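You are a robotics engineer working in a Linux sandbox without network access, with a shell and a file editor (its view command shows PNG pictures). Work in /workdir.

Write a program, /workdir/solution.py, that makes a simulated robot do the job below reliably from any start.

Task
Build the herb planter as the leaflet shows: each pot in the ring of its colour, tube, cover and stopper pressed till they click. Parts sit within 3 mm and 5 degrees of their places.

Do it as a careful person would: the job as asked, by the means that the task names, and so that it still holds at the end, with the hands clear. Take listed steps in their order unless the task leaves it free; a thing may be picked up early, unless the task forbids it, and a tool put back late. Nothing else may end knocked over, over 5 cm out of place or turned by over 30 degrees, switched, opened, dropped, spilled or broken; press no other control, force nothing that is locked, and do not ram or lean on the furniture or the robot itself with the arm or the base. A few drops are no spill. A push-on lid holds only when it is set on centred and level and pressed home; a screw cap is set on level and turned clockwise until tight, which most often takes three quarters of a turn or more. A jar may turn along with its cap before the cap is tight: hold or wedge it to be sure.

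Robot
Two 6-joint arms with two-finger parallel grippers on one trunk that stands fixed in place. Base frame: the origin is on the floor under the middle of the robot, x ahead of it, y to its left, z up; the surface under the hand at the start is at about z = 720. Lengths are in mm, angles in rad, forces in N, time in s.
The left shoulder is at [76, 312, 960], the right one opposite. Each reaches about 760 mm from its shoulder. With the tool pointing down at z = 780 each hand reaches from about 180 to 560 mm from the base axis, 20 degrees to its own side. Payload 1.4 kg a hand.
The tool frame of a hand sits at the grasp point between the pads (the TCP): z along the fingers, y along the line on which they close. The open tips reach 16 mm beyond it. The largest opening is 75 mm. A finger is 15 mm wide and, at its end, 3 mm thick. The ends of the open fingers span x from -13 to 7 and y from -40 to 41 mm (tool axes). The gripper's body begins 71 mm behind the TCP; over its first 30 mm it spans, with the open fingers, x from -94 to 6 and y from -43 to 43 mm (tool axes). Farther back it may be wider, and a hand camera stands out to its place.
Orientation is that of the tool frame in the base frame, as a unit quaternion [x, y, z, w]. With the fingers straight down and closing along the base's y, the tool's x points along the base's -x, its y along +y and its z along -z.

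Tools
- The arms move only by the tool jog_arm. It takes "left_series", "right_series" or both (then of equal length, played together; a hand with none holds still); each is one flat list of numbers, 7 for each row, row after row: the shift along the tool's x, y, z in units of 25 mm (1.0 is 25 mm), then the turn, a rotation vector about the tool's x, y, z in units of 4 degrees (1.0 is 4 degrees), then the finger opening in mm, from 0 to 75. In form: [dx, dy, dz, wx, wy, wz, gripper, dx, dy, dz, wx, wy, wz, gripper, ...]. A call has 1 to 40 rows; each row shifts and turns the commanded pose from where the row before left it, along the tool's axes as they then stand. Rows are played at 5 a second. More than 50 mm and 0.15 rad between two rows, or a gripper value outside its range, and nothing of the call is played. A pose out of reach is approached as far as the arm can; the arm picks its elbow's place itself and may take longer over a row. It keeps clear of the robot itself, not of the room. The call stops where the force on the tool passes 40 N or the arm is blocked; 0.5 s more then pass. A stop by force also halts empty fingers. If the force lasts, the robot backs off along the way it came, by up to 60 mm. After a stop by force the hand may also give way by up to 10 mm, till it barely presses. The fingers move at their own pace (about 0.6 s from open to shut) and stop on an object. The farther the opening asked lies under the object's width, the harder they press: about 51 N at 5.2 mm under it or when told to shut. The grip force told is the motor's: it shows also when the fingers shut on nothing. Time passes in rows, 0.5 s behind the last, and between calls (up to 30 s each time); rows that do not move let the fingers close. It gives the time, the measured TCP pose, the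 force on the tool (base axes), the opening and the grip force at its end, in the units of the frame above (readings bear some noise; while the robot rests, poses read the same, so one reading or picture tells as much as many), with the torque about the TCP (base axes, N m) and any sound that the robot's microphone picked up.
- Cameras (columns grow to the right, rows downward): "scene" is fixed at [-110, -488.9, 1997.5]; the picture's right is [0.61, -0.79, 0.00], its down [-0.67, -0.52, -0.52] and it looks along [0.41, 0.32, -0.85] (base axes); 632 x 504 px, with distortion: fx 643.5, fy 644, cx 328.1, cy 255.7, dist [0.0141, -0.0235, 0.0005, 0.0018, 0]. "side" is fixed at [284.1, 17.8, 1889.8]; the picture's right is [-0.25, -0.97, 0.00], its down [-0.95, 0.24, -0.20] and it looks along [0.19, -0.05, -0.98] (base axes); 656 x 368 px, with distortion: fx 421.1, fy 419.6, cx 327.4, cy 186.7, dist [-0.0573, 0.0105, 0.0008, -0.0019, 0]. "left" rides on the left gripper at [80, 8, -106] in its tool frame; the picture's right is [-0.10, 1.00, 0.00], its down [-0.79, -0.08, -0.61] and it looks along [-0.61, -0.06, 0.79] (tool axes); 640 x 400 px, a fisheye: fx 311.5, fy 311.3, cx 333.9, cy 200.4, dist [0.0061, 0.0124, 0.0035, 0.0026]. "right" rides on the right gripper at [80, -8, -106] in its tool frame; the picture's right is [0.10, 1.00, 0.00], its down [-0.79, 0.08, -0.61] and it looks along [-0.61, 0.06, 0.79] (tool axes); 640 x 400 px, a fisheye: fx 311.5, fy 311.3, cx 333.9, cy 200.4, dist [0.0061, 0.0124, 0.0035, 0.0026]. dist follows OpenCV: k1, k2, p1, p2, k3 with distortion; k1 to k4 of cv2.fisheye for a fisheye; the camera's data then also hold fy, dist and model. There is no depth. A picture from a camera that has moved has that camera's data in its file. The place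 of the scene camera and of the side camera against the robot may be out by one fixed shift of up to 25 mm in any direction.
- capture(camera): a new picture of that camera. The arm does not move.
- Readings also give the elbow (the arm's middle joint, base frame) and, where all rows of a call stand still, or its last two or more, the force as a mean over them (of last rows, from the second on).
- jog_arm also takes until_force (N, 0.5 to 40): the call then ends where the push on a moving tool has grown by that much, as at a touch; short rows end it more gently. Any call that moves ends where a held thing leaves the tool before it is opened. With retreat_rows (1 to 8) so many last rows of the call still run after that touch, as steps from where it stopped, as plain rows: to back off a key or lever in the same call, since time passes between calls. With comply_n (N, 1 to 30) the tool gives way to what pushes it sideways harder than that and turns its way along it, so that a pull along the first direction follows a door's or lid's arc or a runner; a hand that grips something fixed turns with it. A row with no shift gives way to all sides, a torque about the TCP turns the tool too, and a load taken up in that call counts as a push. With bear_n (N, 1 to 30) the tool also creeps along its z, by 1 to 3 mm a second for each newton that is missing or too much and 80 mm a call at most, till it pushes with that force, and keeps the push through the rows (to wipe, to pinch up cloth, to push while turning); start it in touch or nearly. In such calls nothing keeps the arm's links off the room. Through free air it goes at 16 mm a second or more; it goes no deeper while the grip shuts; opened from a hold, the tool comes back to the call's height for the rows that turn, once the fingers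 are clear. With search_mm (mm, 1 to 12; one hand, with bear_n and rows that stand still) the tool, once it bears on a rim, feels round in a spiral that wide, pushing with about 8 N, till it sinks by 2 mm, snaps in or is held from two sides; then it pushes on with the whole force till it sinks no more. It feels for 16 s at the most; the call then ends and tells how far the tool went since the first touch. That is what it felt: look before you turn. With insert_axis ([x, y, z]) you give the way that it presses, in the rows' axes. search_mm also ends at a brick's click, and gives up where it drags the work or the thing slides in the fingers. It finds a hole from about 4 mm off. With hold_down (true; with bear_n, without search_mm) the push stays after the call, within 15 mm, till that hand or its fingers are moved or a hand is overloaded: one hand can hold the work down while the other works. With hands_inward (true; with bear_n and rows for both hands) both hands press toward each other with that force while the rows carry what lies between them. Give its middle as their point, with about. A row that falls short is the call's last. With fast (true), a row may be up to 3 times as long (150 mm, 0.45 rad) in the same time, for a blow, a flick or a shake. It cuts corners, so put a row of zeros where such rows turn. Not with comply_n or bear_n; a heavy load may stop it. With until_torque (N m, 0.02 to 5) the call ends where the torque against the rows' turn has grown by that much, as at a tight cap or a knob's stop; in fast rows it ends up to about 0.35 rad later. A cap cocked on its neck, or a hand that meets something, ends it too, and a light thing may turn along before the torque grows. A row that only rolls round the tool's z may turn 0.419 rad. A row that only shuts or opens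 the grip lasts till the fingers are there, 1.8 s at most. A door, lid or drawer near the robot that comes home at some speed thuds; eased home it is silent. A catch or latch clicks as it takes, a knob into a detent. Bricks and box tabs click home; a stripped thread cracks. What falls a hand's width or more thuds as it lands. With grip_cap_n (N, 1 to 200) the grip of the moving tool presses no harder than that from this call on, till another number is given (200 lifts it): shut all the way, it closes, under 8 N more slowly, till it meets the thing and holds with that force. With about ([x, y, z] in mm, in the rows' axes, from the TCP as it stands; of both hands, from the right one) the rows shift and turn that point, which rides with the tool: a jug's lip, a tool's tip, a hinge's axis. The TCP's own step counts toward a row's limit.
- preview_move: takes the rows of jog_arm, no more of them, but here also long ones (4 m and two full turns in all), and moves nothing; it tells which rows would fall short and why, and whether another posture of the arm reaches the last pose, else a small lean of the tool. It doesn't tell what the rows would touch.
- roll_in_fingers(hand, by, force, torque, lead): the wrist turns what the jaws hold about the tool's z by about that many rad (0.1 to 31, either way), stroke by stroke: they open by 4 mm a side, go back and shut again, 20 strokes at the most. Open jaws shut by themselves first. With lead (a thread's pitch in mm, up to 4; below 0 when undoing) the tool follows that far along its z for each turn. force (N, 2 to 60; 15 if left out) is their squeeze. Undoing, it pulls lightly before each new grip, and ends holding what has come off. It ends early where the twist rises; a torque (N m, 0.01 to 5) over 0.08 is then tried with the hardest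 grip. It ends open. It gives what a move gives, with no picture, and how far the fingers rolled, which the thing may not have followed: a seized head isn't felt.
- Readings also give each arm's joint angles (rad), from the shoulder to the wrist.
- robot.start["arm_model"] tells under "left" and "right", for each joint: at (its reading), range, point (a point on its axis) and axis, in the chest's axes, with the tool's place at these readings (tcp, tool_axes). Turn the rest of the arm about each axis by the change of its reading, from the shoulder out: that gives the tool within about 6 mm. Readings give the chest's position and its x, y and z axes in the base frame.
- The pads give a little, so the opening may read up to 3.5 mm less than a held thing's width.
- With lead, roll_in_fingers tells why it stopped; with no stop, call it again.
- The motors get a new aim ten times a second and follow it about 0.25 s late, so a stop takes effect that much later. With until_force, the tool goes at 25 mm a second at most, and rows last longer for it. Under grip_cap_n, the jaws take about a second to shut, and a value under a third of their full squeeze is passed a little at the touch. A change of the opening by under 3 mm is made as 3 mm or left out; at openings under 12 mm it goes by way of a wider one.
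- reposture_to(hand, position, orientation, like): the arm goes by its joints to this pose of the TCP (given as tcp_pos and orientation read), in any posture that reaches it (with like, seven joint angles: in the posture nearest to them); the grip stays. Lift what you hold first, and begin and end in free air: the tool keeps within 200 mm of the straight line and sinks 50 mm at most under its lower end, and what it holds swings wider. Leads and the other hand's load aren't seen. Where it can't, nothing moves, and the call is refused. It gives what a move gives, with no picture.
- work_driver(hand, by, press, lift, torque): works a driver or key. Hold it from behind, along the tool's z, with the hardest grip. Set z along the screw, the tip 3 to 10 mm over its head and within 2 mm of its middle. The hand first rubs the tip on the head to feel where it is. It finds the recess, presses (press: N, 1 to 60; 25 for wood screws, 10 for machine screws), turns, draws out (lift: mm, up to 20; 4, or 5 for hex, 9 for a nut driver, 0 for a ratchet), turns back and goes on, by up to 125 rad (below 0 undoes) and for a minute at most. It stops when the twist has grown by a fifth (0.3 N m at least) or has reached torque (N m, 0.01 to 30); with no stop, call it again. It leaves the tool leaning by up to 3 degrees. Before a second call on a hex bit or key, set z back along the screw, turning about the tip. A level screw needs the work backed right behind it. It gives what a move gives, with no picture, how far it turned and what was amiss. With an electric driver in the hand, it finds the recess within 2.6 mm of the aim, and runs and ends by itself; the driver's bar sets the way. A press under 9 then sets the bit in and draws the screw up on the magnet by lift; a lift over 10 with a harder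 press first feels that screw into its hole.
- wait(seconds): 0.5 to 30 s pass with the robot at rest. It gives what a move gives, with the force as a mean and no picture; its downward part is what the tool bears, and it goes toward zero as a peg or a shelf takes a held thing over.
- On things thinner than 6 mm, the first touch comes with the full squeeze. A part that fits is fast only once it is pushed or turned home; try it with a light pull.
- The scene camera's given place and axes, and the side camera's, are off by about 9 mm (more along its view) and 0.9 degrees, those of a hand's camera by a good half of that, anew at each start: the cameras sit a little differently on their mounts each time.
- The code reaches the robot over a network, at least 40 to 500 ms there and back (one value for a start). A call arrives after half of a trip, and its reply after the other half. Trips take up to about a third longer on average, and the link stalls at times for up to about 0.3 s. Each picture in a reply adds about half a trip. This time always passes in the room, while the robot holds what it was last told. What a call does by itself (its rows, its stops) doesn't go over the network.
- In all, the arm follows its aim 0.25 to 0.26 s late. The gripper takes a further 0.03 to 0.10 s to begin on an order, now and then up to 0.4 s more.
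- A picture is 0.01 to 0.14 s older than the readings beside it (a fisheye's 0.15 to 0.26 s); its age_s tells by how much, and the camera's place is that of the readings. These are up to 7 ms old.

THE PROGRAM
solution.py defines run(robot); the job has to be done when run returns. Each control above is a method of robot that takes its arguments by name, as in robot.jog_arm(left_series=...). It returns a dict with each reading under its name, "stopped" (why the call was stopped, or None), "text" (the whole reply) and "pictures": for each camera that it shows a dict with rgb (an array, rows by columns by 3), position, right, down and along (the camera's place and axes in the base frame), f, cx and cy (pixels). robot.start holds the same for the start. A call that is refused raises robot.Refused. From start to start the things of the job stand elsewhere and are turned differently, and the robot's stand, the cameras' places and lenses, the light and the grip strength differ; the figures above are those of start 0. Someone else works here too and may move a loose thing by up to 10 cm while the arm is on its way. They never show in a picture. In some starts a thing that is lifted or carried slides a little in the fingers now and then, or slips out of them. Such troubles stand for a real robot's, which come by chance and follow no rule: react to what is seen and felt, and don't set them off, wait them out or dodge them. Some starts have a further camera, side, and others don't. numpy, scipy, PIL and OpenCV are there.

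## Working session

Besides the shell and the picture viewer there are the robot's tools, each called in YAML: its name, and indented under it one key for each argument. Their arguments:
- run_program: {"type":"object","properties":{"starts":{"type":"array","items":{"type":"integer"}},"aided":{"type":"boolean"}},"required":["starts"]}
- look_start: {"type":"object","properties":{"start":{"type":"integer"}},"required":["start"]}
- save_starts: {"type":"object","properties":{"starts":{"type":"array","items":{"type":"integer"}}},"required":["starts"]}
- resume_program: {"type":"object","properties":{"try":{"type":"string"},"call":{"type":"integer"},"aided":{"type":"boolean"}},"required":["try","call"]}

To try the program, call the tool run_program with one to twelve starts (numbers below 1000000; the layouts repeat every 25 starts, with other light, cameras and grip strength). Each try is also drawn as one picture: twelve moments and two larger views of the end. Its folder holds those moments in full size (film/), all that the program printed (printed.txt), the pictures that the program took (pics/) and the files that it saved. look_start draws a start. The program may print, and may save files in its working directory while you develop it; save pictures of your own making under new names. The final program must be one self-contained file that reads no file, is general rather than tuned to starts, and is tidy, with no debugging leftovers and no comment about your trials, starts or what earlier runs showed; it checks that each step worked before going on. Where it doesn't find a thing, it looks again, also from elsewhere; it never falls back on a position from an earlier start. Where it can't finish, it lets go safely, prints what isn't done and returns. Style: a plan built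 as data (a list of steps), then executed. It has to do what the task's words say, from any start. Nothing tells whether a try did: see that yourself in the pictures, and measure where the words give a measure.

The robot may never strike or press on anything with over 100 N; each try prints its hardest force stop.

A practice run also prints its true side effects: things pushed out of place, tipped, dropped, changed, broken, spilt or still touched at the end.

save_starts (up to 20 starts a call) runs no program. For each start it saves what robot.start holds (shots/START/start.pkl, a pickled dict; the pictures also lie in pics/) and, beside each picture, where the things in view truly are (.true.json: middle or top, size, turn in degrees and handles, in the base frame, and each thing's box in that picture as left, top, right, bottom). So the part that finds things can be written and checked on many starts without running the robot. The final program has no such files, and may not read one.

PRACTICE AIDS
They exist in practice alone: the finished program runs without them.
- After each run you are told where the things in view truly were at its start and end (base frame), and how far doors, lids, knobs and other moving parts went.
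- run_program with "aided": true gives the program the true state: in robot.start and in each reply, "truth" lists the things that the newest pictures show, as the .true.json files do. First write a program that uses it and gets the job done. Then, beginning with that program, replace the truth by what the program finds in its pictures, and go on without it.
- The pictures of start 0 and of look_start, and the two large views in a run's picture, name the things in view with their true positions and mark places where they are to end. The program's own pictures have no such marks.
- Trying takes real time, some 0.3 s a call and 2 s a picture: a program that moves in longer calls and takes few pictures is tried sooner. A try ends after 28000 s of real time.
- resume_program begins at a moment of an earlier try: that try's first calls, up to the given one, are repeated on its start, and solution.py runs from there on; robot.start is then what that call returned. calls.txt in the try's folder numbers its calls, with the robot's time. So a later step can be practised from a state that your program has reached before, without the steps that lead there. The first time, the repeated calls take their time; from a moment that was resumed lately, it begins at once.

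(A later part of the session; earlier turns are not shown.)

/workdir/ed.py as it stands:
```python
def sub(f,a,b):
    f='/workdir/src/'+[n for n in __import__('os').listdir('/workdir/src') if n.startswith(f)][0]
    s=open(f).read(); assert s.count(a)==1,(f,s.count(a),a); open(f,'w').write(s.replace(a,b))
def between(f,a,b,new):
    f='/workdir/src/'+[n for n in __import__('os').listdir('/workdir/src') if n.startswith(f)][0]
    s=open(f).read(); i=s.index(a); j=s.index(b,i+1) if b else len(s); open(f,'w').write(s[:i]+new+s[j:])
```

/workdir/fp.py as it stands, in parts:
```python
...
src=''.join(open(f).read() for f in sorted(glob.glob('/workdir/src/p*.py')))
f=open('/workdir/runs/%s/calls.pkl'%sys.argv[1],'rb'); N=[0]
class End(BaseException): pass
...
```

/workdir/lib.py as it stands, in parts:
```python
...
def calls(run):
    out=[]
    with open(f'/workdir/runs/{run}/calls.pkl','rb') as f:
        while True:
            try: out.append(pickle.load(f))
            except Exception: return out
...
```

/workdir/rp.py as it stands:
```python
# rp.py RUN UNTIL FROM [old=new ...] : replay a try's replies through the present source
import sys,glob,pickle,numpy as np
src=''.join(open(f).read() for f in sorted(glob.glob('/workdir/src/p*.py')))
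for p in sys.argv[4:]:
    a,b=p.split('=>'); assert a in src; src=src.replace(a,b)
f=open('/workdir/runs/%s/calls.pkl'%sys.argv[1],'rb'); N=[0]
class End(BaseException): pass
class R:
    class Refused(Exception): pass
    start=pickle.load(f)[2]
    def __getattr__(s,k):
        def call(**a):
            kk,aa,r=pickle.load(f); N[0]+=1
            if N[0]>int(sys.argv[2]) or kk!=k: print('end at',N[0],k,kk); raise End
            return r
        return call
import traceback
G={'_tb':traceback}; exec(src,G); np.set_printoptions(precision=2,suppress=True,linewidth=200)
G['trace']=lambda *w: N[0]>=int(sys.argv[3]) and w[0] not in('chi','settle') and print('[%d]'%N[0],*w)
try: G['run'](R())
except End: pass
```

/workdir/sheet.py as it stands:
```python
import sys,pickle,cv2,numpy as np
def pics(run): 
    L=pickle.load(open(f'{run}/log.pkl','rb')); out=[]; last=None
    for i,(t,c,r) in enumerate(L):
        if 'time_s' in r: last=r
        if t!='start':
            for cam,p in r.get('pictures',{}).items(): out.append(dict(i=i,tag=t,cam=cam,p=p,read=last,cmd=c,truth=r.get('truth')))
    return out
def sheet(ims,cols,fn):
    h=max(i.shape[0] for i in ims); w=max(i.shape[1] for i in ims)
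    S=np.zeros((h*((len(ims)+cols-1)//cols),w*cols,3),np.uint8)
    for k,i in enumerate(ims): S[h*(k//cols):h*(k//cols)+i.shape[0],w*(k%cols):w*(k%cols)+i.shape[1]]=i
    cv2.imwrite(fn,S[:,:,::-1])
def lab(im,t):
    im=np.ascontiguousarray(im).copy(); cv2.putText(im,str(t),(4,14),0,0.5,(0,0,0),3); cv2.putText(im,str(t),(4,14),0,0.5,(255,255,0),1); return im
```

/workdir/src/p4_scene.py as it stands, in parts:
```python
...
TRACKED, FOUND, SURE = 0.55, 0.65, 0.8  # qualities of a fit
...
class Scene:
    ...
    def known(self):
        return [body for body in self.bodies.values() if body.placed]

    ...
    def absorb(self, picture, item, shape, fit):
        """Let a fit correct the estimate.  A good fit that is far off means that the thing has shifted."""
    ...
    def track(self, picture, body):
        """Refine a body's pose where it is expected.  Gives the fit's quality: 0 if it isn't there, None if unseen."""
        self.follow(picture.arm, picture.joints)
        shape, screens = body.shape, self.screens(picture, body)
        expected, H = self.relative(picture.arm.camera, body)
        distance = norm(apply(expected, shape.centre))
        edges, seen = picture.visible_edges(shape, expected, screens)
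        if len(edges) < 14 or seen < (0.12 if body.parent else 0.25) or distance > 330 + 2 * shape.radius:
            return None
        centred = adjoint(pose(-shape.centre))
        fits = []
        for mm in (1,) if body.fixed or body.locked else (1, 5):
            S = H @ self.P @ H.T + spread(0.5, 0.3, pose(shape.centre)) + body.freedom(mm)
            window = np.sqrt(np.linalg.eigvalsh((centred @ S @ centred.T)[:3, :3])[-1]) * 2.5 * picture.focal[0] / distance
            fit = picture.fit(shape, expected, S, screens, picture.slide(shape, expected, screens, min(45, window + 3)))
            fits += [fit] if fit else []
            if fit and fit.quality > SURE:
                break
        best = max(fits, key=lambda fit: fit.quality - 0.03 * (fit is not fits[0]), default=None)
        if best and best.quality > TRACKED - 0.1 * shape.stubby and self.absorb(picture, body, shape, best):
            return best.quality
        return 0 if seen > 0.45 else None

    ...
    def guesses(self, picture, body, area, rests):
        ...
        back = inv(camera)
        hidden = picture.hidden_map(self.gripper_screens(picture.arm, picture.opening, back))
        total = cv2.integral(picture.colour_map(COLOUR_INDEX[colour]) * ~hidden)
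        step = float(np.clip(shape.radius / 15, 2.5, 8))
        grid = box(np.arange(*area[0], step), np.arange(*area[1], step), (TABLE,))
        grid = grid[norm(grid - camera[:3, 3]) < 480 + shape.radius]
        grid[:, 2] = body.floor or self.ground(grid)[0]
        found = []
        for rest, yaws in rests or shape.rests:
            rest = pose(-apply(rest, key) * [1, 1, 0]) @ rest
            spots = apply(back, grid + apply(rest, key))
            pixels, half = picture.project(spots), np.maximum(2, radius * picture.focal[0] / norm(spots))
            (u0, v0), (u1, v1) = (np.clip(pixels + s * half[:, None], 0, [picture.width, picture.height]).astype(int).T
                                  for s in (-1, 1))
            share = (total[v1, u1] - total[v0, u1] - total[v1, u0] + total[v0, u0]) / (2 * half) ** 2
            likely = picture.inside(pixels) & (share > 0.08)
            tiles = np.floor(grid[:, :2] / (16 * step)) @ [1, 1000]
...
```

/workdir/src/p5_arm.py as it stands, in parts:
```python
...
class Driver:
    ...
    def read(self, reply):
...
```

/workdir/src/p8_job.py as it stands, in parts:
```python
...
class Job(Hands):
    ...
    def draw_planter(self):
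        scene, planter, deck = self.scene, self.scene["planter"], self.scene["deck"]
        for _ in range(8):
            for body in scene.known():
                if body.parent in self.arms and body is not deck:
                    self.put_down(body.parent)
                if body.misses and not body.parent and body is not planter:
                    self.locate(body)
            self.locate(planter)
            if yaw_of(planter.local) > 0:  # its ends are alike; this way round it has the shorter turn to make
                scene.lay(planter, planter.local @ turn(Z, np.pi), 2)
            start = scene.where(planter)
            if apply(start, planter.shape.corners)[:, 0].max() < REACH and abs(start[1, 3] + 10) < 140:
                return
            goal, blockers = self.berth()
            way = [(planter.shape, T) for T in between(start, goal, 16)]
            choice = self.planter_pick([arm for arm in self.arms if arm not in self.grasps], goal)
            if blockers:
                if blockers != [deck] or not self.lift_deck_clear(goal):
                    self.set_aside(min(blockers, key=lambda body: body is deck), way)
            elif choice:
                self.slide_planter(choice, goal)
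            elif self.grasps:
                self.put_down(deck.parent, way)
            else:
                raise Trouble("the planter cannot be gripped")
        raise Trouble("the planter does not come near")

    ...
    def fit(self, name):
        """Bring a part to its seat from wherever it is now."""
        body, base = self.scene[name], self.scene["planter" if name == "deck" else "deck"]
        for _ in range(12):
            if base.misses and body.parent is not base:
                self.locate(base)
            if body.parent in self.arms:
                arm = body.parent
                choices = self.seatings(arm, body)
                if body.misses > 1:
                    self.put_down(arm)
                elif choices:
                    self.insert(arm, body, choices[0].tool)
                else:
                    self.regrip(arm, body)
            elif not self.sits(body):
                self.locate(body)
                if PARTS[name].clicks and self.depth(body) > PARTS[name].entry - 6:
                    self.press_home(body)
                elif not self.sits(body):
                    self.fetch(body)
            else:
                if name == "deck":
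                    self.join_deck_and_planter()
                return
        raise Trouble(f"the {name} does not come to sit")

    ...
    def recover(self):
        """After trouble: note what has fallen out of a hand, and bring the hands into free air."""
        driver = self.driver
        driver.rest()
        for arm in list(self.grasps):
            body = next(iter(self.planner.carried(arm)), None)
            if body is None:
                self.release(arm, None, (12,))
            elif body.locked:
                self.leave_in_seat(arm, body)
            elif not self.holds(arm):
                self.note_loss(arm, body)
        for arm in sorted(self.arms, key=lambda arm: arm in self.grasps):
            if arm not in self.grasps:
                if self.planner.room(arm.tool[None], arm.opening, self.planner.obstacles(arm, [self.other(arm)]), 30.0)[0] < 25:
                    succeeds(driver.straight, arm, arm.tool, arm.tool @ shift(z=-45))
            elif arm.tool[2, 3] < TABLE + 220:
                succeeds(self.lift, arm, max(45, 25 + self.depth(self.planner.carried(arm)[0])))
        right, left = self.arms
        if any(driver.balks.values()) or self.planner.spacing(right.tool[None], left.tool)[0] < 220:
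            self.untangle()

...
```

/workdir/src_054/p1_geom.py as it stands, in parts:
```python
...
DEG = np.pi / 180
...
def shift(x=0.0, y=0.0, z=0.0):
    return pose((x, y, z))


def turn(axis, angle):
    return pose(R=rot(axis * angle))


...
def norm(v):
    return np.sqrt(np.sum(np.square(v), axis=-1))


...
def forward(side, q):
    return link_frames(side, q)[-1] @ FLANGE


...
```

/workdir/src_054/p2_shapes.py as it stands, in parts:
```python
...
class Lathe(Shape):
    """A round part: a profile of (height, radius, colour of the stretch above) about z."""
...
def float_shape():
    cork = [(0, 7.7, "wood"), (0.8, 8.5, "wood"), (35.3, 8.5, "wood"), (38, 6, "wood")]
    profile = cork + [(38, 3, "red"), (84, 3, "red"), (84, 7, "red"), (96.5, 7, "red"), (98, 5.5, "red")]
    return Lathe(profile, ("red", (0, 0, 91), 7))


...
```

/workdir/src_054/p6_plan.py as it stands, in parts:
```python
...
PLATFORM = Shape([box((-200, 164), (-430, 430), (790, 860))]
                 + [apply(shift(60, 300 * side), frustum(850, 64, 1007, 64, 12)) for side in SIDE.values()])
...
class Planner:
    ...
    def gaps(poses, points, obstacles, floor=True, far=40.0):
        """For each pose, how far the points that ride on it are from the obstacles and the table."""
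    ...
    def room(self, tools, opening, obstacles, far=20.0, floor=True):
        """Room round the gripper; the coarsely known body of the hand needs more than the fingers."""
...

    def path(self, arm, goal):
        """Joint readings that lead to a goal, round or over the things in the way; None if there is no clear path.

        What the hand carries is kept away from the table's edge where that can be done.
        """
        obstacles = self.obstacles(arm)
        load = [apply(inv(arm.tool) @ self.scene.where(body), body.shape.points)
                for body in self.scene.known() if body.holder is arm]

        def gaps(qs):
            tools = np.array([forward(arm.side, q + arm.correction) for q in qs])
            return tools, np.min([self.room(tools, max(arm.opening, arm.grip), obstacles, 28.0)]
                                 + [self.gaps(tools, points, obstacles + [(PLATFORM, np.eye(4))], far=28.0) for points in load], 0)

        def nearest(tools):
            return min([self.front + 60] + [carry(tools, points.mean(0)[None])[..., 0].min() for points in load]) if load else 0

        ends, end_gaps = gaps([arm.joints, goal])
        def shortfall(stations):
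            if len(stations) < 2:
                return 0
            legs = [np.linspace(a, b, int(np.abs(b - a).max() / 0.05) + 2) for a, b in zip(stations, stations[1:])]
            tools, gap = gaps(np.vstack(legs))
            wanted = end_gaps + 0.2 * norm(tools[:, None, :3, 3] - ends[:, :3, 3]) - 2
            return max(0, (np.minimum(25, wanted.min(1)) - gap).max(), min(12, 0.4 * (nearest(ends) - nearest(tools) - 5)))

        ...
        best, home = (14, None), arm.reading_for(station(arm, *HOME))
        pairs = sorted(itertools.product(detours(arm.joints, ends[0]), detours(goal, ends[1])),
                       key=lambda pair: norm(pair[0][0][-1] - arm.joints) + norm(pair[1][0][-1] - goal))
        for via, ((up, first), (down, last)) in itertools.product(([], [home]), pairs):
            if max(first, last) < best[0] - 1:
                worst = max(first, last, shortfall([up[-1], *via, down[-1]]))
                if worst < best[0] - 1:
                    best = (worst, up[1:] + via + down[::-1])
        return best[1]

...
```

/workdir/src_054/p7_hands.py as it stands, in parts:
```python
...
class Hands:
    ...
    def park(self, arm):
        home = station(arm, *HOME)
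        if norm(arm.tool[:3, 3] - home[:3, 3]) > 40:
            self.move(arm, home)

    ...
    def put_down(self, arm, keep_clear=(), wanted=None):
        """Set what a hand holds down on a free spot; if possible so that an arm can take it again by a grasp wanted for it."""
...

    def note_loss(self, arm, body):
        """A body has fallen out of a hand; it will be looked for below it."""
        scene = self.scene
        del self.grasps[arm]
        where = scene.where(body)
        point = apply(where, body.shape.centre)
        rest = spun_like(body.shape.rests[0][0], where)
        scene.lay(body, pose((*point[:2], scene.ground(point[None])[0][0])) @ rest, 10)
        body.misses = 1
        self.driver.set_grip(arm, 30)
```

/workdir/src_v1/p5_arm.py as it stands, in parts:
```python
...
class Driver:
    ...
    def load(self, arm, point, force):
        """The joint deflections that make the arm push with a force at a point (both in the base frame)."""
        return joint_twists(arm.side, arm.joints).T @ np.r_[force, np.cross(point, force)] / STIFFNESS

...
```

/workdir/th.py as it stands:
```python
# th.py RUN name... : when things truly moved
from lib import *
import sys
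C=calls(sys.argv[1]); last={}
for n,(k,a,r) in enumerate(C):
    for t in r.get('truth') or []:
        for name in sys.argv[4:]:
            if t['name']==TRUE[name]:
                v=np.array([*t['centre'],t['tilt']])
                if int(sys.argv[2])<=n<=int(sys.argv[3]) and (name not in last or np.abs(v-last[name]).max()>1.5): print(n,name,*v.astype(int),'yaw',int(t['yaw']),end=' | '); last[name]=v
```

View /workdir/v/a.jpg

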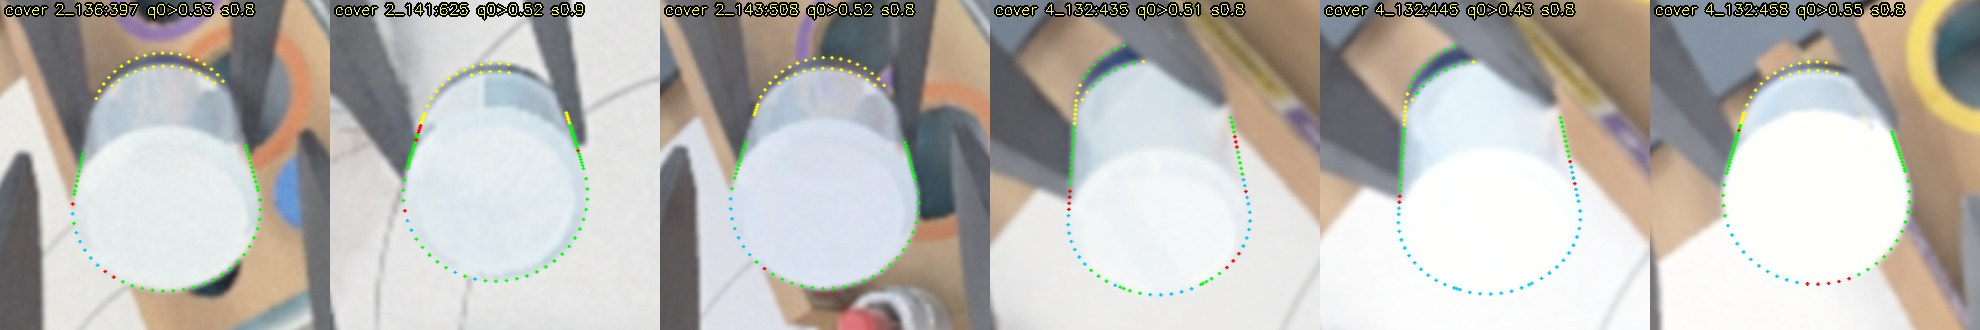

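```bash
cd /workdir && export OMP_NUM_THREADS=1; nproc; grep -n "TRACKED *[,=]\|^SURE\|FOUND *[,=]" src/*.py | head -3; sed -n '/^\[21[0-9]\]/,/^\[25[0-9]\]/p' runs/062_start140/trace.txt | grep -v "\] chi\|observe" | cut -c1-200 | head -30; python - <<'E'
from lib import *
C=calls('062_start140')
for i in range(228,248):
    k,a,r=C[i]
    if 'right_force' in r: print(i,k,r['right_force'],r['right_tcp_pos'],r['right_gripper_width'])
E
python th.py 062_start140 222 250 deck planter | fold -w 200; grep -h "TROUBLE.*\(before\|between\) the fingers" runs/0[56][0-9]_*/trace.txt | sed 's/.*TROUBLE//' | sort | uniq -c; python tv.py tube,stopper,float,"orange pot","purple pot","yellow pot" "held and q==0 and t['arm']!=t['parent']" $(ls -d runs/062_* runs/054_* | xargs -n1 basename)
```

```text
1
src/p4_scene.py:4:TRACKED, FOUND, SURE = 0.55, 0.65, 0.8  # qualities of a fit
[210] dipped [-6.35 -6.   17.63 -6.54 -6.37  8.98 -6.53 -6.37  8.41 -6.72 -6.73 -0.25]
[216] in hand deck 0.9414414 [ 0.1   0.02  1.64 -0.02 -0.01  0.01]
[217] level [-2.56 -2.35 11.99 -1.02 -2.5   6.75 -2.62 -6.11  8.21 -1.08 -6.26  2.97] [2.7, -0.8, 15.0]
[220] in hand deck 0.92825115 [-0.22  0.11  0.44 -0.01 -0.01  0.  ]
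[223] settle right [ 0.09 -0.19 -0.3   0.56 -0.24  0.1 ] [-1.2  -1.28 -2.66]
[225] settle right [ 0.09 -0.59 -0.19  0.56 -0.24 -0.13] [-0.95 -0.92 -2.67]
[227] settle right [-0.14 -0.7  -0.13  0.5   0.16 -0.19] [-0.33 -0.74 -1.67]
[229] settle right [-0.14 -0.59 -0.19  0.38  0.11 -0.13] [-0.31 -1.02 -1.87]
[231] dipped [ 4.85 -6.32 10.77  4.22 -6.63  2.86  4.75 -4.35 17.38  4.12 -4.66  9.47]
[237] in hand deck 0.9459459 [-0.45  0.14  0.27 -0.    0.    0.01]
[238] level [ 2.21  0.56 -0.51  1.9   0.56 -0.71  2.21  1.27  0.54  1.9   1.27  0.34] [2.4, 0.8, 12.6]
[241] in hand deck 0.9459459 [-0.48  0.14  0.25  0.    0.    0.01]
[242] before release deck [1.81 0.58 0.28]
[243] heard/stopped None stopped in row 1 (right hand): the force on the tool passed its limit at 40 N (the readings are from after the stop); the commanded pose is now the measured one
228 jog_arm [-2.6, -1.1, -2.2] [433.2, -103.2, 841.1] 12.7
229 wait [-0.5, -0.8, -1.2] [433.1, -103.1, 841.0] 12.7
230 jog_arm [0.8, -0.4, -0.5] [433.2, -101.5, 826.6] 12.7
231 wait [-0.4, -0.8, -0.8] [433.4, -101.3, 826.4] 12.7
232 jog_arm [-5.3, -6.1, 1.8] [440.0, -96.7, 829.3] 12.7
233 jog_arm [2.4, -1.4, 3.5] [438.9, -98.6, 822.4] 12.7
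234 wait [1.3, -1.3, 2.3] [438.8, -98.7, 822.0] 12.7
235 jog_arm [2.3, 1.1, 13.3] [438.0, -100.5, 819.4] 12.7
236 wait [2.4, 0.8, 12.6] [438.0, -100.5, 819.4] 12.7
239 jog_arm [-2.6, -1.0, 2.7] [438.0, -99.9, 820.0] 12.7
240 wait [-1.0, -1.6, 2.8] [437.9, -99.9, 820.0] 12.7
243 jog_arm [-0.2, -0.1, -1.6] [437.0, -101.1, 820.8] 12.7
244 reposture_to [-1.5, 0.1, -1.2] [437.1, -101.2, 820.8] 12.7
245 jog_arm [0.1, -0.2, -1.0] [437.1, -101.3, 820.8] 33.6
246 jog_arm [-0.4, -0.8, -1.1] [435.2, -110.1, 866.8] 33.6
247 jog_arm [2.1, 0.7, 0.3] [378.3, -245.9, 866.2] 33.6
222 planter 392 -85 755 0 yaw -91 | 222 deck 388 -88 829 4 yaw -91 | 224 deck 387 -89 826 4 yaw -90 | 230 deck 387 -88 812 4 yaw -90 | 232 deck 393 -84 816 7 yaw -90 | 233 deck 392 -85 807 2 yaw -90 |
 235 deck 392 -85 803 0 yaw -90 | 243 deck 391 -86 808 2 yaw -90 | 245 deck 390 -85 803 0 yaw -90 |       4  press the cover on the cover is not before the fingers 
      1  press the cover on the cover is not between the fingers 
      1  press the stopper in the stopper is not between the fingers 
      1  press the tube in the cover is not between the fingers 
      3  press the tube in the tube is not before the fingers 
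      1  set the yellow pot in its ring the yellow pot is not before the fingers 
      6  stand the float in the tube the float is not before the fingers 
3
```

View /workdir/v/a.jpg

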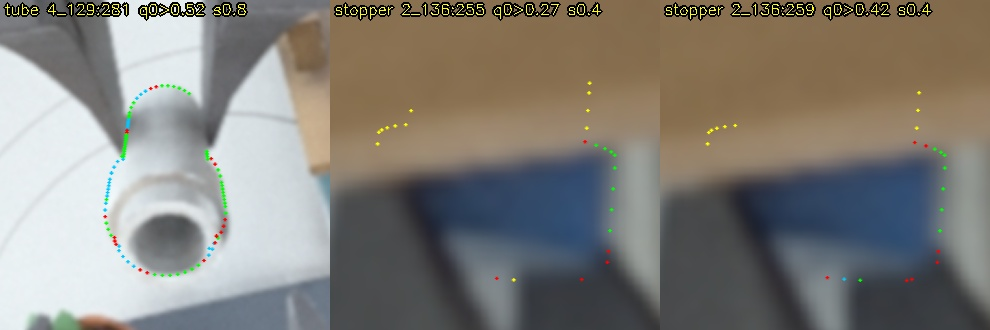

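```bash
cd /workdir && export OMP_NUM_THREADS=1; cp -r src src_062; grep -n "^class Shape" -A22 src/p2_shapes.py; python - <<'E'
from ed import *
sub('p6','''        def gaps(qs):
            tools = np.array([forward(arm.side, q + arm.correction) for q in qs])
            return tools, np.min([self.room(tools, max(arm.opening, arm.grip), obstacles, 28.0)]
                                 + [self.gaps(tools, points, obstacles + [(PLATFORM, np.eye(4))], far=28.0) for points in load], 0)
''','''        def gaps(qs):
            """The tool's poses, with the gaps to the things and, apart from these, to the table and the platform."""
            tools, opening = np.array([forward(arm.side, q + arm.correction) for q in qs]), max(arm.opening, arm.grip)
            hand = [self.room(tools, opening, obstacles, 28.0, False), self.room(tools, opening, [], 28.0)]
            loads = [[self.gaps(tools, points, obstacles, False, 28.0), self.gaps(tools, points, [(PLATFORM, np.eye(4))], far=28.0)]
                     for points in load]
            return tools, np.min([hand, *loads], 0)
''')
sub('p6','''            wanted = end_gaps + 0.2 * norm(tools[:, None, :3, 3] - ends[:, :3, 3]) - 2
            return max(0, (np.minimum(25, wanted.min(1)) - gap).max(),''','''            wanted = end_gaps[:, None] + 0.2 * norm(tools[:, None, :3, 3] - ends[:, :3, 3]) - 2
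            return max(0, (np.minimum(25, wanted.min(2)) - gap).max(),''')
E
cat > ps.py <<'E'
# ps.py RUN: replay with src_062, and compare each path with the present planner's
import sys,glob,pickle,numpy as np,traceback,time,ast,textwrap
src=''.join(open(f).read() for f in sorted(glob.glob('/workdir/src_062/p*.py')))
new=open('/workdir/src/p6_plan.py').read()
node=[n for n in ast.walk(ast.parse(new)) if getattr(n,'name','')=='path'][0]
newpath=textwrap.dedent('\n'.join(new.split('\n')[node.lineno-1:node.end_lineno])).replace('def path','def newpath').replace('return best[1]','self.worst=best[0]; return best[1]')
for run in sys.argv[1:]:
    f=open('/workdir/runs/%s/calls.pkl'%run,'rb'); N=[0]
    class End(BaseException): pass
    class R:
        class Refused(Exception): pass
        start=pickle.load(f)[2]
        def __getattr__(s,k):
            def call(**a):
                try: kk,aa,r=pickle.load(f)
                except EOFError: raise End
                N[0]+=1
                if kk!=k: raise End
                return r
            return call
    G={'_tb':traceback}; exec(src,G); exec(newpath,G); G['print']=lambda *a:0
    old=G['Planner'].path; stat=dict(n=0,diff=0,none=0,oldnone=0); notes=[]
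    def both(self,arm,goal):
        a=old(self,arm,goal); self.worst=0; b=G['newpath'](self,arm,goal); stat['n']+=1
        stat['oldnone']+=a is None
        if (a is None)!=(b is None): stat['none']+=1; notes.append((N[0],arm.name,'NONE' if b is None else 'found',sys._getframe(1).f_code.co_name))
        elif a is not None and (len(a)!=len(b) or not np.allclose(a,b)): stat['diff']+=1; notes.append((N[0],arm.name[0],len(a),len(b),round(float(self.worst))))
        return a
    G['Planner'].path=both; t=time.time()
    try: G['run'](R())
    except End: pass
    print(run,'calls',N[0],stat,notes,round(time.time()-t),'s',flush=True)
E
timeout 560 python ps.py 062_start136 062_start147
```

```text
65:class Shape:
66-    """A union of convex pieces, with the edges that a camera can see on it.
67-
68-    The key (colour, point, radius) is a patch by which to spot it.  Each rest (pose, yaws) is a way in which it
69-    can stand or lie on the plane z = 0, with the turns about the vertical that look different.  A stubby shape has
70-    much the same outline either way up, so its shading counts too.
71-    """
72-
73-    stubby = topples = False
74-
75-    def __init__(self, pieces, edges=(), key=None, rests=()):
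76-        self.key, self.rests = key, rests
77-        self.edges = np.vstack(edges) if len(edges) else np.empty((0, 17))
78-        self.pieces = pieces
79-        self.corners = np.vstack(pieces)
80-        self.centre = (self.corners.min(0) + self.corners.max(0)) / 2
81-        self.radius = norm(self.corners - self.centre).max()
82-        planes = [np.unique(ConvexHull(piece).equations.round(5), axis=0) for piece in pieces]
83-        self.planes = np.array([np.resize(p, (max(map(len, planes)), 4)) for p in planes])
84-
85-    def surface(self, step):
86-        """Points on the surface, about a step apart."""
87-        points = [self.corners]
062_start136 calls 448 {'n': 71, 'diff': 0, 'none': 0, 'oldnone': 2} [] 77 s
062_start147 calls 710 {'n': 91, 'diff': 0, 'none': 0, 'oldnone': 1} [] 86 s
```

```bash
cd /workdir && export OMP_NUM_THREADS=1; (python ps.py 062_start139 062_start137 062_start138 062_start140 062_start141 062_start142 062_start143 062_start144 062_start145 062_start146 > ps.out 2>&1 &) ; sleep 3; python - <<'E'
from ed import *
sub('p2','''    can stand or lie on the plane z = 0, with the turns about the vertical that look different.  A stubby shape has
    much the same outline either way up, so its shading counts too.
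    """

    stubby = topples = False
''','''    can stand or lie on the plane z = 0, with the turns about the vertical that look different; leans are further
    ones that need a support.  A stubby shape has much the same outline either way up, so its shading counts too.
    """

    stubby = topples = False
    leans = ()
''')
sub('p2','''    return Lathe(profile, ("red", (0, 0, 91), 7))
''','''    shape = Lathe(profile, ("red", (0, 0, 91), 7))
    shape.leans = [(shift(z=rise) @ turn(Y, tilt * DEG), np.arange(0, 360, 20) * DEG) for tilt, rise in ((11, 2), (22, 7))]
    return shape
''')
sub('p4','''for rest, yaws in rests or shape.rests:''','''for rest, yaws in rests or [*shape.rests, *shape.leans]:''')
sub('p4','''        if best and best.quality > TRACKED - 0.1 * shape.stubby and self.absorb(picture, body, shape, best):
''','''        offered = body.parent in self.arms and body.parent is not picture.arm and seen > 0.6  # the other hand vouches for it
        if best and best.quality > TRACKED - max(0.1 * shape.stubby, 0.15 * offered) and self.absorb(picture, body, shape, best):
''')
sub('p8','''        for _ in range(12):
            if base.misses and body.parent is not base:
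''','''        for _ in range(12):
            self.free_hands(body)
            if base.misses and body.parent is not base:
''')
sub('p8','''            for body in scene.known():
                if body.parent in self.arms and body is not deck:
                    self.put_down(body.parent)
                if body.misses''','''            self.free_hands(deck)
            for body in scene.known():
                if body.misses''')
sub('p8','''        for arm in list(self.grasps):
            self.put_down(arm)
        for arm in self.arms:
            self.park(arm)
''','''        self.free_hands()
        for arm in self.arms:
            self.park(arm)
''')
sub('p7','''    def note_loss(self''','''    def free_hands(self, kept=None):
        """Put down whatever the hands hold, but for one body."""
        for body in self.scene.known():
            if body.parent in self.arms and body is not kept:
                self.put_down(body.parent)

    def note_loss(self''')
E
grep -n "def known" -A3 src/p4_scene.py; grep -n "self.arms" src/p4_scene.py | head -5; sleep 420; cat ps.out
```

```text
96:    def known(self):
97-        return [body for body in self.bodies.values() if body.placed]
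98-
99-    def frame(self, item):
82:        self.arms, self.bodies = arms, {body.name: body for body in bodies}
142:        return self.P.copy(), [(arm.error.copy(), arm.joints) for arm in self.arms], [(b.parent, b.local) for b in self.posed]
146:        for arm, (error, joints) in zip(self.arms, saved[1]):
171:        for arm in self.arms:
193:        for arm in self.arms:
062_start139 calls 1557 {'n': 298, 'diff': 1, 'none': 2, 'oldnone': 1} [(145, 'right', 'NONE', 'path'), (145, 'right', 'NONE', 'path'), (178, 'r', 2, 4, 11)] 249 s
062_start137 calls 713 {'n': 90, 'diff': 0, 'none': 0, 'oldnone': 0} [] 95 s
```

```bash
cd /workdir && export OMP_NUM_THREADS=1; python - <<'E'
from ed import *
sub('p6','''            wanted = end_gaps[:, None] + 0.2 * norm(tools[:, None, :3, 3] - ends[:, :3, 3]) - 2
            return max(0, (np.minimum(25, wanted.min(2)) - gap).max(), min(12, 0.4 * (nearest(ends) - nearest(tools) - 5)))
''','''            wanted = np.minimum(25, (end_gaps[:, None] + 0.2 * norm(tools[:, None, :3, 3] - ends[:, :3, 3]) - 2).min(2))
            return max(0, (wanted.min(0) - gap).max(), 0.5 * (wanted - gap).max(),
                       min(12, 0.4 * (nearest(ends) - nearest(tools) - 5)))
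''')
E
sleep 540; cat ps.out
```

```text
062_start139 calls 1557 {'n': 298, 'diff': 1, 'none': 2, 'oldnone': 1} [(145, 'right', 'NONE', 'path'), (145, 'right', 'NONE', 'path'), (178, 'r', 2, 4, 11)] 249 s
062_start137 calls 713 {'n': 90, 'diff': 0, 'none': 0, 'oldnone': 0} [] 95 s
062_start138 calls 888 {'n': 109, 'diff': 0, 'none': 0, 'oldnone': 0} [] 117 s
062_start140 calls 995 {'n': 115, 'diff': 0, 'none': 0, 'oldnone': 1} [] 118 s
062_start141 calls 986 {'n': 109, 'diff': 0, 'none': 0, 'oldnone': 0} [] 105 s
062_start142 calls 791 {'n': 94, 'diff': 0, 'none': 0, 'oldnone': 0} [] 102 s
062_start143 calls 802 {'n': 97, 'diff': 0, 'none': 0, 'oldnone': 0} [] 100 s
062_start144 calls 813 {'n': 85, 'diff': 0, 'none': 0, 'oldnone': 0} [] 90 s
```

```bash
cd /workdir && export OMP_NUM_THREADS=1; sleep 100; tail -2 ps.out; python rp.py 062_start139 420 145 "        return best[1]=>        trace('best',best[0],best[1] and len(best[1])); return best[1]" 2>&1 | grep -E "^\[(145|178|41[0-9]|40[3-9])\]|end at" | cut -c1-170; python rp.py 062_start136 399 391 2>&1 | cut -c1-150
```

```text
062_start144 calls 813 {'n': 85, 'diff': 0, 'none': 0, 'oldnone': 0} [] 90 s
062_start145 calls 873 {'n': 123, 'diff': 0, 'none': 0, 'oldnone': 0} [] 112 s
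[145] observe right {'deck': 0.9, 'planter': 0.95}
[145] in hand deck 0.89575905 [-0.07 -1.37 -0.62 -0.    0.    0.01]
[145] best 12.616131749563042 7
[145] best 12.616131749563042 7
[178] observe right {'deck': 0.92, 'planter': 0.87, 'cover': 0.89}
[178] in hand deck 0.92391306 [-1.5   0.35  0.48  0.01  0.    0.  ]
[178] best 6.5575905939328365 2
[407] observe right {'float': 0, 'deck': 0.72, 'cover': 0.9}
[411] observe right {'float': 0}
[415] observe right {'float': 0, 'cover': 0.79}
[415] candidate float [ 473. -335.  782.] [0.4 0.1 0.9] 1.07 [0.97, 0.88, 0.87]
[415] candidate float [ 459. -346.  782.] [-0.2 -0.3  0.9] -0.29 [0.66, 0, 0]
[415] search float 1.0668235 [   0.34    0.11    0.93  457.76 -339.93  737.4 ]
[415] fetch float right 1.4115738410747936 18 [  -0.93   -0.32   -0.19   -0.32    0.95    0.      0.18    0.06   -0.98  486.12 -330.71  833.74]
[419] observe right {'float': 0.95, 'deck': 0.92, 'cover': 0.97}
end at 421 wait wait
end at 81 jog_arm capture
```

```bash
cd /workdir && export OMP_NUM_THREADS=1; python rp.py 062_start139 179 178 "                if worst < best[0] - 1:=>                trace('opt',len(up),len(via),len(down),round(first,1),round(last,1),round(worst,1),np.degrees(up[-1]).round(),np.degrees(down[-1]).round())
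                if worst < best[0] - 1:" "        return best[1]=>        trace('best',best[0],np.degrees(best[1]),end_gaps); qs=np.linspace(arm.joints,best[1][0],41); trace(gaps(qs)[1].round()[:,:16]); return best[1]" 2>&1 | grep -v observe | cut -c1-170 | (head -24; echo ...; tail -8); python - <<'E'
from lib import *
C=calls('062_start139')
for i in (178,):
    print({t['name']:(t['centre'],t['yaw']) for t in C[i][2]['truth']})
print(len(C[179][1]['right_series'])//7, C[179][2]['time_s']-C[177][2]['time_s'])
E
```

```text
lay the deck into the planter: the right arm was stopped on its way
[178] in hand deck 0.92391306 [-1.5   0.35  0.48  0.01  0.    0.  ]
[178] opt 1 0 1 0 0 10.8 [-15.  15.  36. -54.   1.  26.] [ 37.  54. -38. -19.   3.  51.]
[178] opt 1 0 2 0 0 10.3 [-15.  15.  36. -54.   1.  26.] [ 37.  48. -38. -12.   3.  51.]
[178] opt 1 0 2 0 0 10.4 [-15.  15.  36. -54.   1.  26.] [ 37.  40. -38.  -8.   3.  51.]
[178] opt 1 0 2 0 0 11.3 [-15.  15.  36. -54.   1.  26.] [ 37.  30. -38.  -8.   3.  51.]
[178] opt 1 1 1 0 0 6.6 [-15.  15.  36. -54.   1.  26.] [ 37.  54. -38. -19.   3.  51.]
[178] opt 1 1 2 0 0 6.6 [-15.  15.  36. -54.   1.  26.] [ 37.  48. -38. -12.   3.  51.]
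[178] opt 1 1 2 0 0 6.6 [-15.  15.  36. -54.   1.  26.] [ 37.  40. -38.  -8.   3.  51.]
[178] opt 1 1 2 0 0 6.6 [-15.  15.  36. -54.   1.  26.] [ 37.  30. -38.  -8.   3.  51.]
[178] best 6.5575905939328365 [[-30.59   1.01  17.67 -21.54   1.97   9.84]
 [ 37.03  54.39 -37.68 -18.82   2.64  51.1 ]] [[22.21 28.  ]
 [-2.52 28.  ]]
[178] TROUBLE lay the deck into the planter The truth value of an array with more than one element is ambiguous. Use a.any() or a.all() Traceback (most recent call last):
  File "<string>", line 2429, in carry_out
  File "<string>", line 2335, in fit
  File "<string>", line 2276, in insert
  File "<string>", line 1500, in move
  File "<string>", line 1497, in path
  File "<string>", line 1392, in path
  File "/workdir/rp.py", line 19, in <lambda>
    G['trace']=lambda *w: N[0]>=int(sys.argv[3]) and w[0] not in('chi','settle') and print('[%d]'%N[0],*w)
                                                     ^^^^^^^^^^^^^^^^^^^^^^^^^^^
ValueError: The truth value of an array with more than one element is ambiguous. Use a.any() or a.all()
...Traceback (most recent call last):
  File "<stdin>", line 4, in <module>
KeyError: 'yaw'
```

```bash
cd /workdir && ls && wc -l src/*.py && diff -r src src_062 | head -150
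```

```text
__pycache__
b1.py
b2.py
b3.py
b4.py
b5.py
b6.py
ba1.py
ba2.py
ba3.py
ba4.py
ba5.py
body.pkl
body2.pkl
build.py
cal.pkl
col.py
cq.py
cups.pkl
d1.py
d2.py
dbg.py
dbg1.py
det.py
dev.py
dl.py
dv.py
ed.py
final_045.py
final_055.py
final_062.py
fing.pkl
fing.py
fl.py
fp.py
fv.py
gl.sh
gv.py
jolt.py
jolt2.py
jolt3.py
k0.py
k1.py
kin.py
lf.py
lib.py
lint.py
lv.py
maps.py
mt.py
np14.py
pd.py
pf.py
pics
pk.py
plan_all.py
plan_near.py
pq.py
prof.py
ps.out
ps.py
pv.py
pz.py
rec.py
rg.sh
rp.py
rs.py
runs
sh.py
sheet.py
shots
slip.py
sm.py
sn.py
sn2.py
solution.py
src
src_022
src_025
src_027
src_029
src_030
src_037
src_039
src_044
src_054
src_062
src_v1
st.py
start0
t1.py
t2.py
t3.py
t4.py
t5.py
t6.py
t7.py
t_gl.py
t_job.py
t_moment.py
t_press.py
t_probe.py
t_probe2.py
t_probe3.py
t_probe4.py
t_s1.py
t_s2.py
t_seed.py
t_show.py
t_survey.py
tab.py
th.py
tr.sh
tv.py
ud.py
ud2.py
us.py
v
vis.py
   186 src/p1_geom.py
   286 src/p2_shapes.py
   180 src/p3_vision.py
   380 src/p4_scene.py
   171 src/p5_arm.py
   266 src/p6_plan.py
   343 src/p7_hands.py
   584 src/p8_job.py
    47 src/p9_run.py
  2443 total
diff -r src/p2_shapes.py src_062/p2_shapes.py
69,70c69,70
<     can stand or lie on the plane z = 0, with the turns about the vertical that look different; leans are further
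<     ones that need a support.  A stubby shape has much the same outline either way up, so its shading counts too.
---
>     can stand or lie on the plane z = 0, with the turns about the vertical that look different.  A stubby shape has
>     much the same outline either way up, so its shading counts too.
74d73
<     leans = ()
243,245c242
<     shape = Lathe(profile, ("red", (0, 0, 91), 7))
<     shape.leans = [(shift(z=rise) @ turn(Y, tilt * DEG), np.arange(0, 360, 20) * DEG) for tilt, rise in ((11, 2), (22, 7))]
<     return shape
---
>     return Lathe(profile, ("red", (0, 0, 91), 7))
diff -r src/p4_scene.py src_062/p4_scene.py
251,252c251
<         offered = body.parent in self.arms and body.parent is not picture.arm and seen > 0.6  # the other hand vouches for it
<         if best and best.quality > TRACKED - max(0.1 * shape.stubby, 0.15 * offered) and self.absorb(picture, body, shape, best):
---
>         if best and best.quality > TRACKED - 0.1 * shape.stubby and self.absorb(picture, body, shape, best):
279c278
<         for rest, yaws in rests or [*shape.rests, *shape.leans]:
---
>         for rest, yaws in rests or shape.rests:
diff -r src/p6_plan.py src_062/p6_plan.py
151,156c151,153
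<             """The tool's poses, with the gaps to the things and, apart from these, to the table and the platform."""
<             tools, opening = np.array([forward(arm.side, q + arm.correction) for q in qs]), max(arm.opening, arm.grip)
<             hand = [self.room(tools, opening, obstacles, 28.0, False), self.room(tools, opening, [], 28.0)]
<             loads = [[self.gaps(tools, points, obstacles, False, 28.0), self.gaps(tools, points, [(PLATFORM, np.eye(4))], far=28.0)]
<                      for points in load]
<             return tools, np.min([hand, *loads], 0)
---
>             tools = np.array([forward(arm.side, q + arm.correction) for q in qs])
>             return tools, np.min([self.room(tools, max(arm.opening, arm.grip), obstacles, 28.0)]
>                                  + [self.gaps(tools, points, obstacles + [(PLATFORM, np.eye(4))], far=28.0) for points in load], 0)
168,170c165,166
<             wanted = np.minimum(25, (end_gaps[:, None] + 0.2 * norm(tools[:, None, :3, 3] - ends[:, :3, 3]) - 2).min(2))
<             return max(0, (wanted.min(0) - gap).max(), 0.5 * (wanted - gap).max(),
<                        min(12, 0.4 * (nearest(ends) - nearest(tools) - 5)))
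---
>             wanted = end_gaps + 0.2 * norm(tools[:, None, :3, 3] - ends[:, :3, 3]) - 2
>             return max(0, (np.minimum(25, wanted.min(1)) - gap).max(), min(12, 0.4 * (nearest(ends) - nearest(tools) - 5)))
diff -r src/p7_hands.py src_062/p7_hands.py
327,332d326
<     def free_hands(self, kept=None):
<         """Put down whatever the hands hold, but for one body."""
<         for body in self.scene.known():
<             if body.parent in self.arms and body is not kept:
<                 self.put_down(body.parent)
< 
diff -r src/p8_job.py src_062/p8_job.py
190d189
<             self.free_hands(deck)
191a191,192
>                 if body.parent in self.arms and body is not deck:
>                     self.put_down(body.parent)
513d513
<             self.free_hands(body)
580c580,581
<         self.free_hands()
---
>         for arm in list(self.grasps):
>             self.put_down(arm)
```

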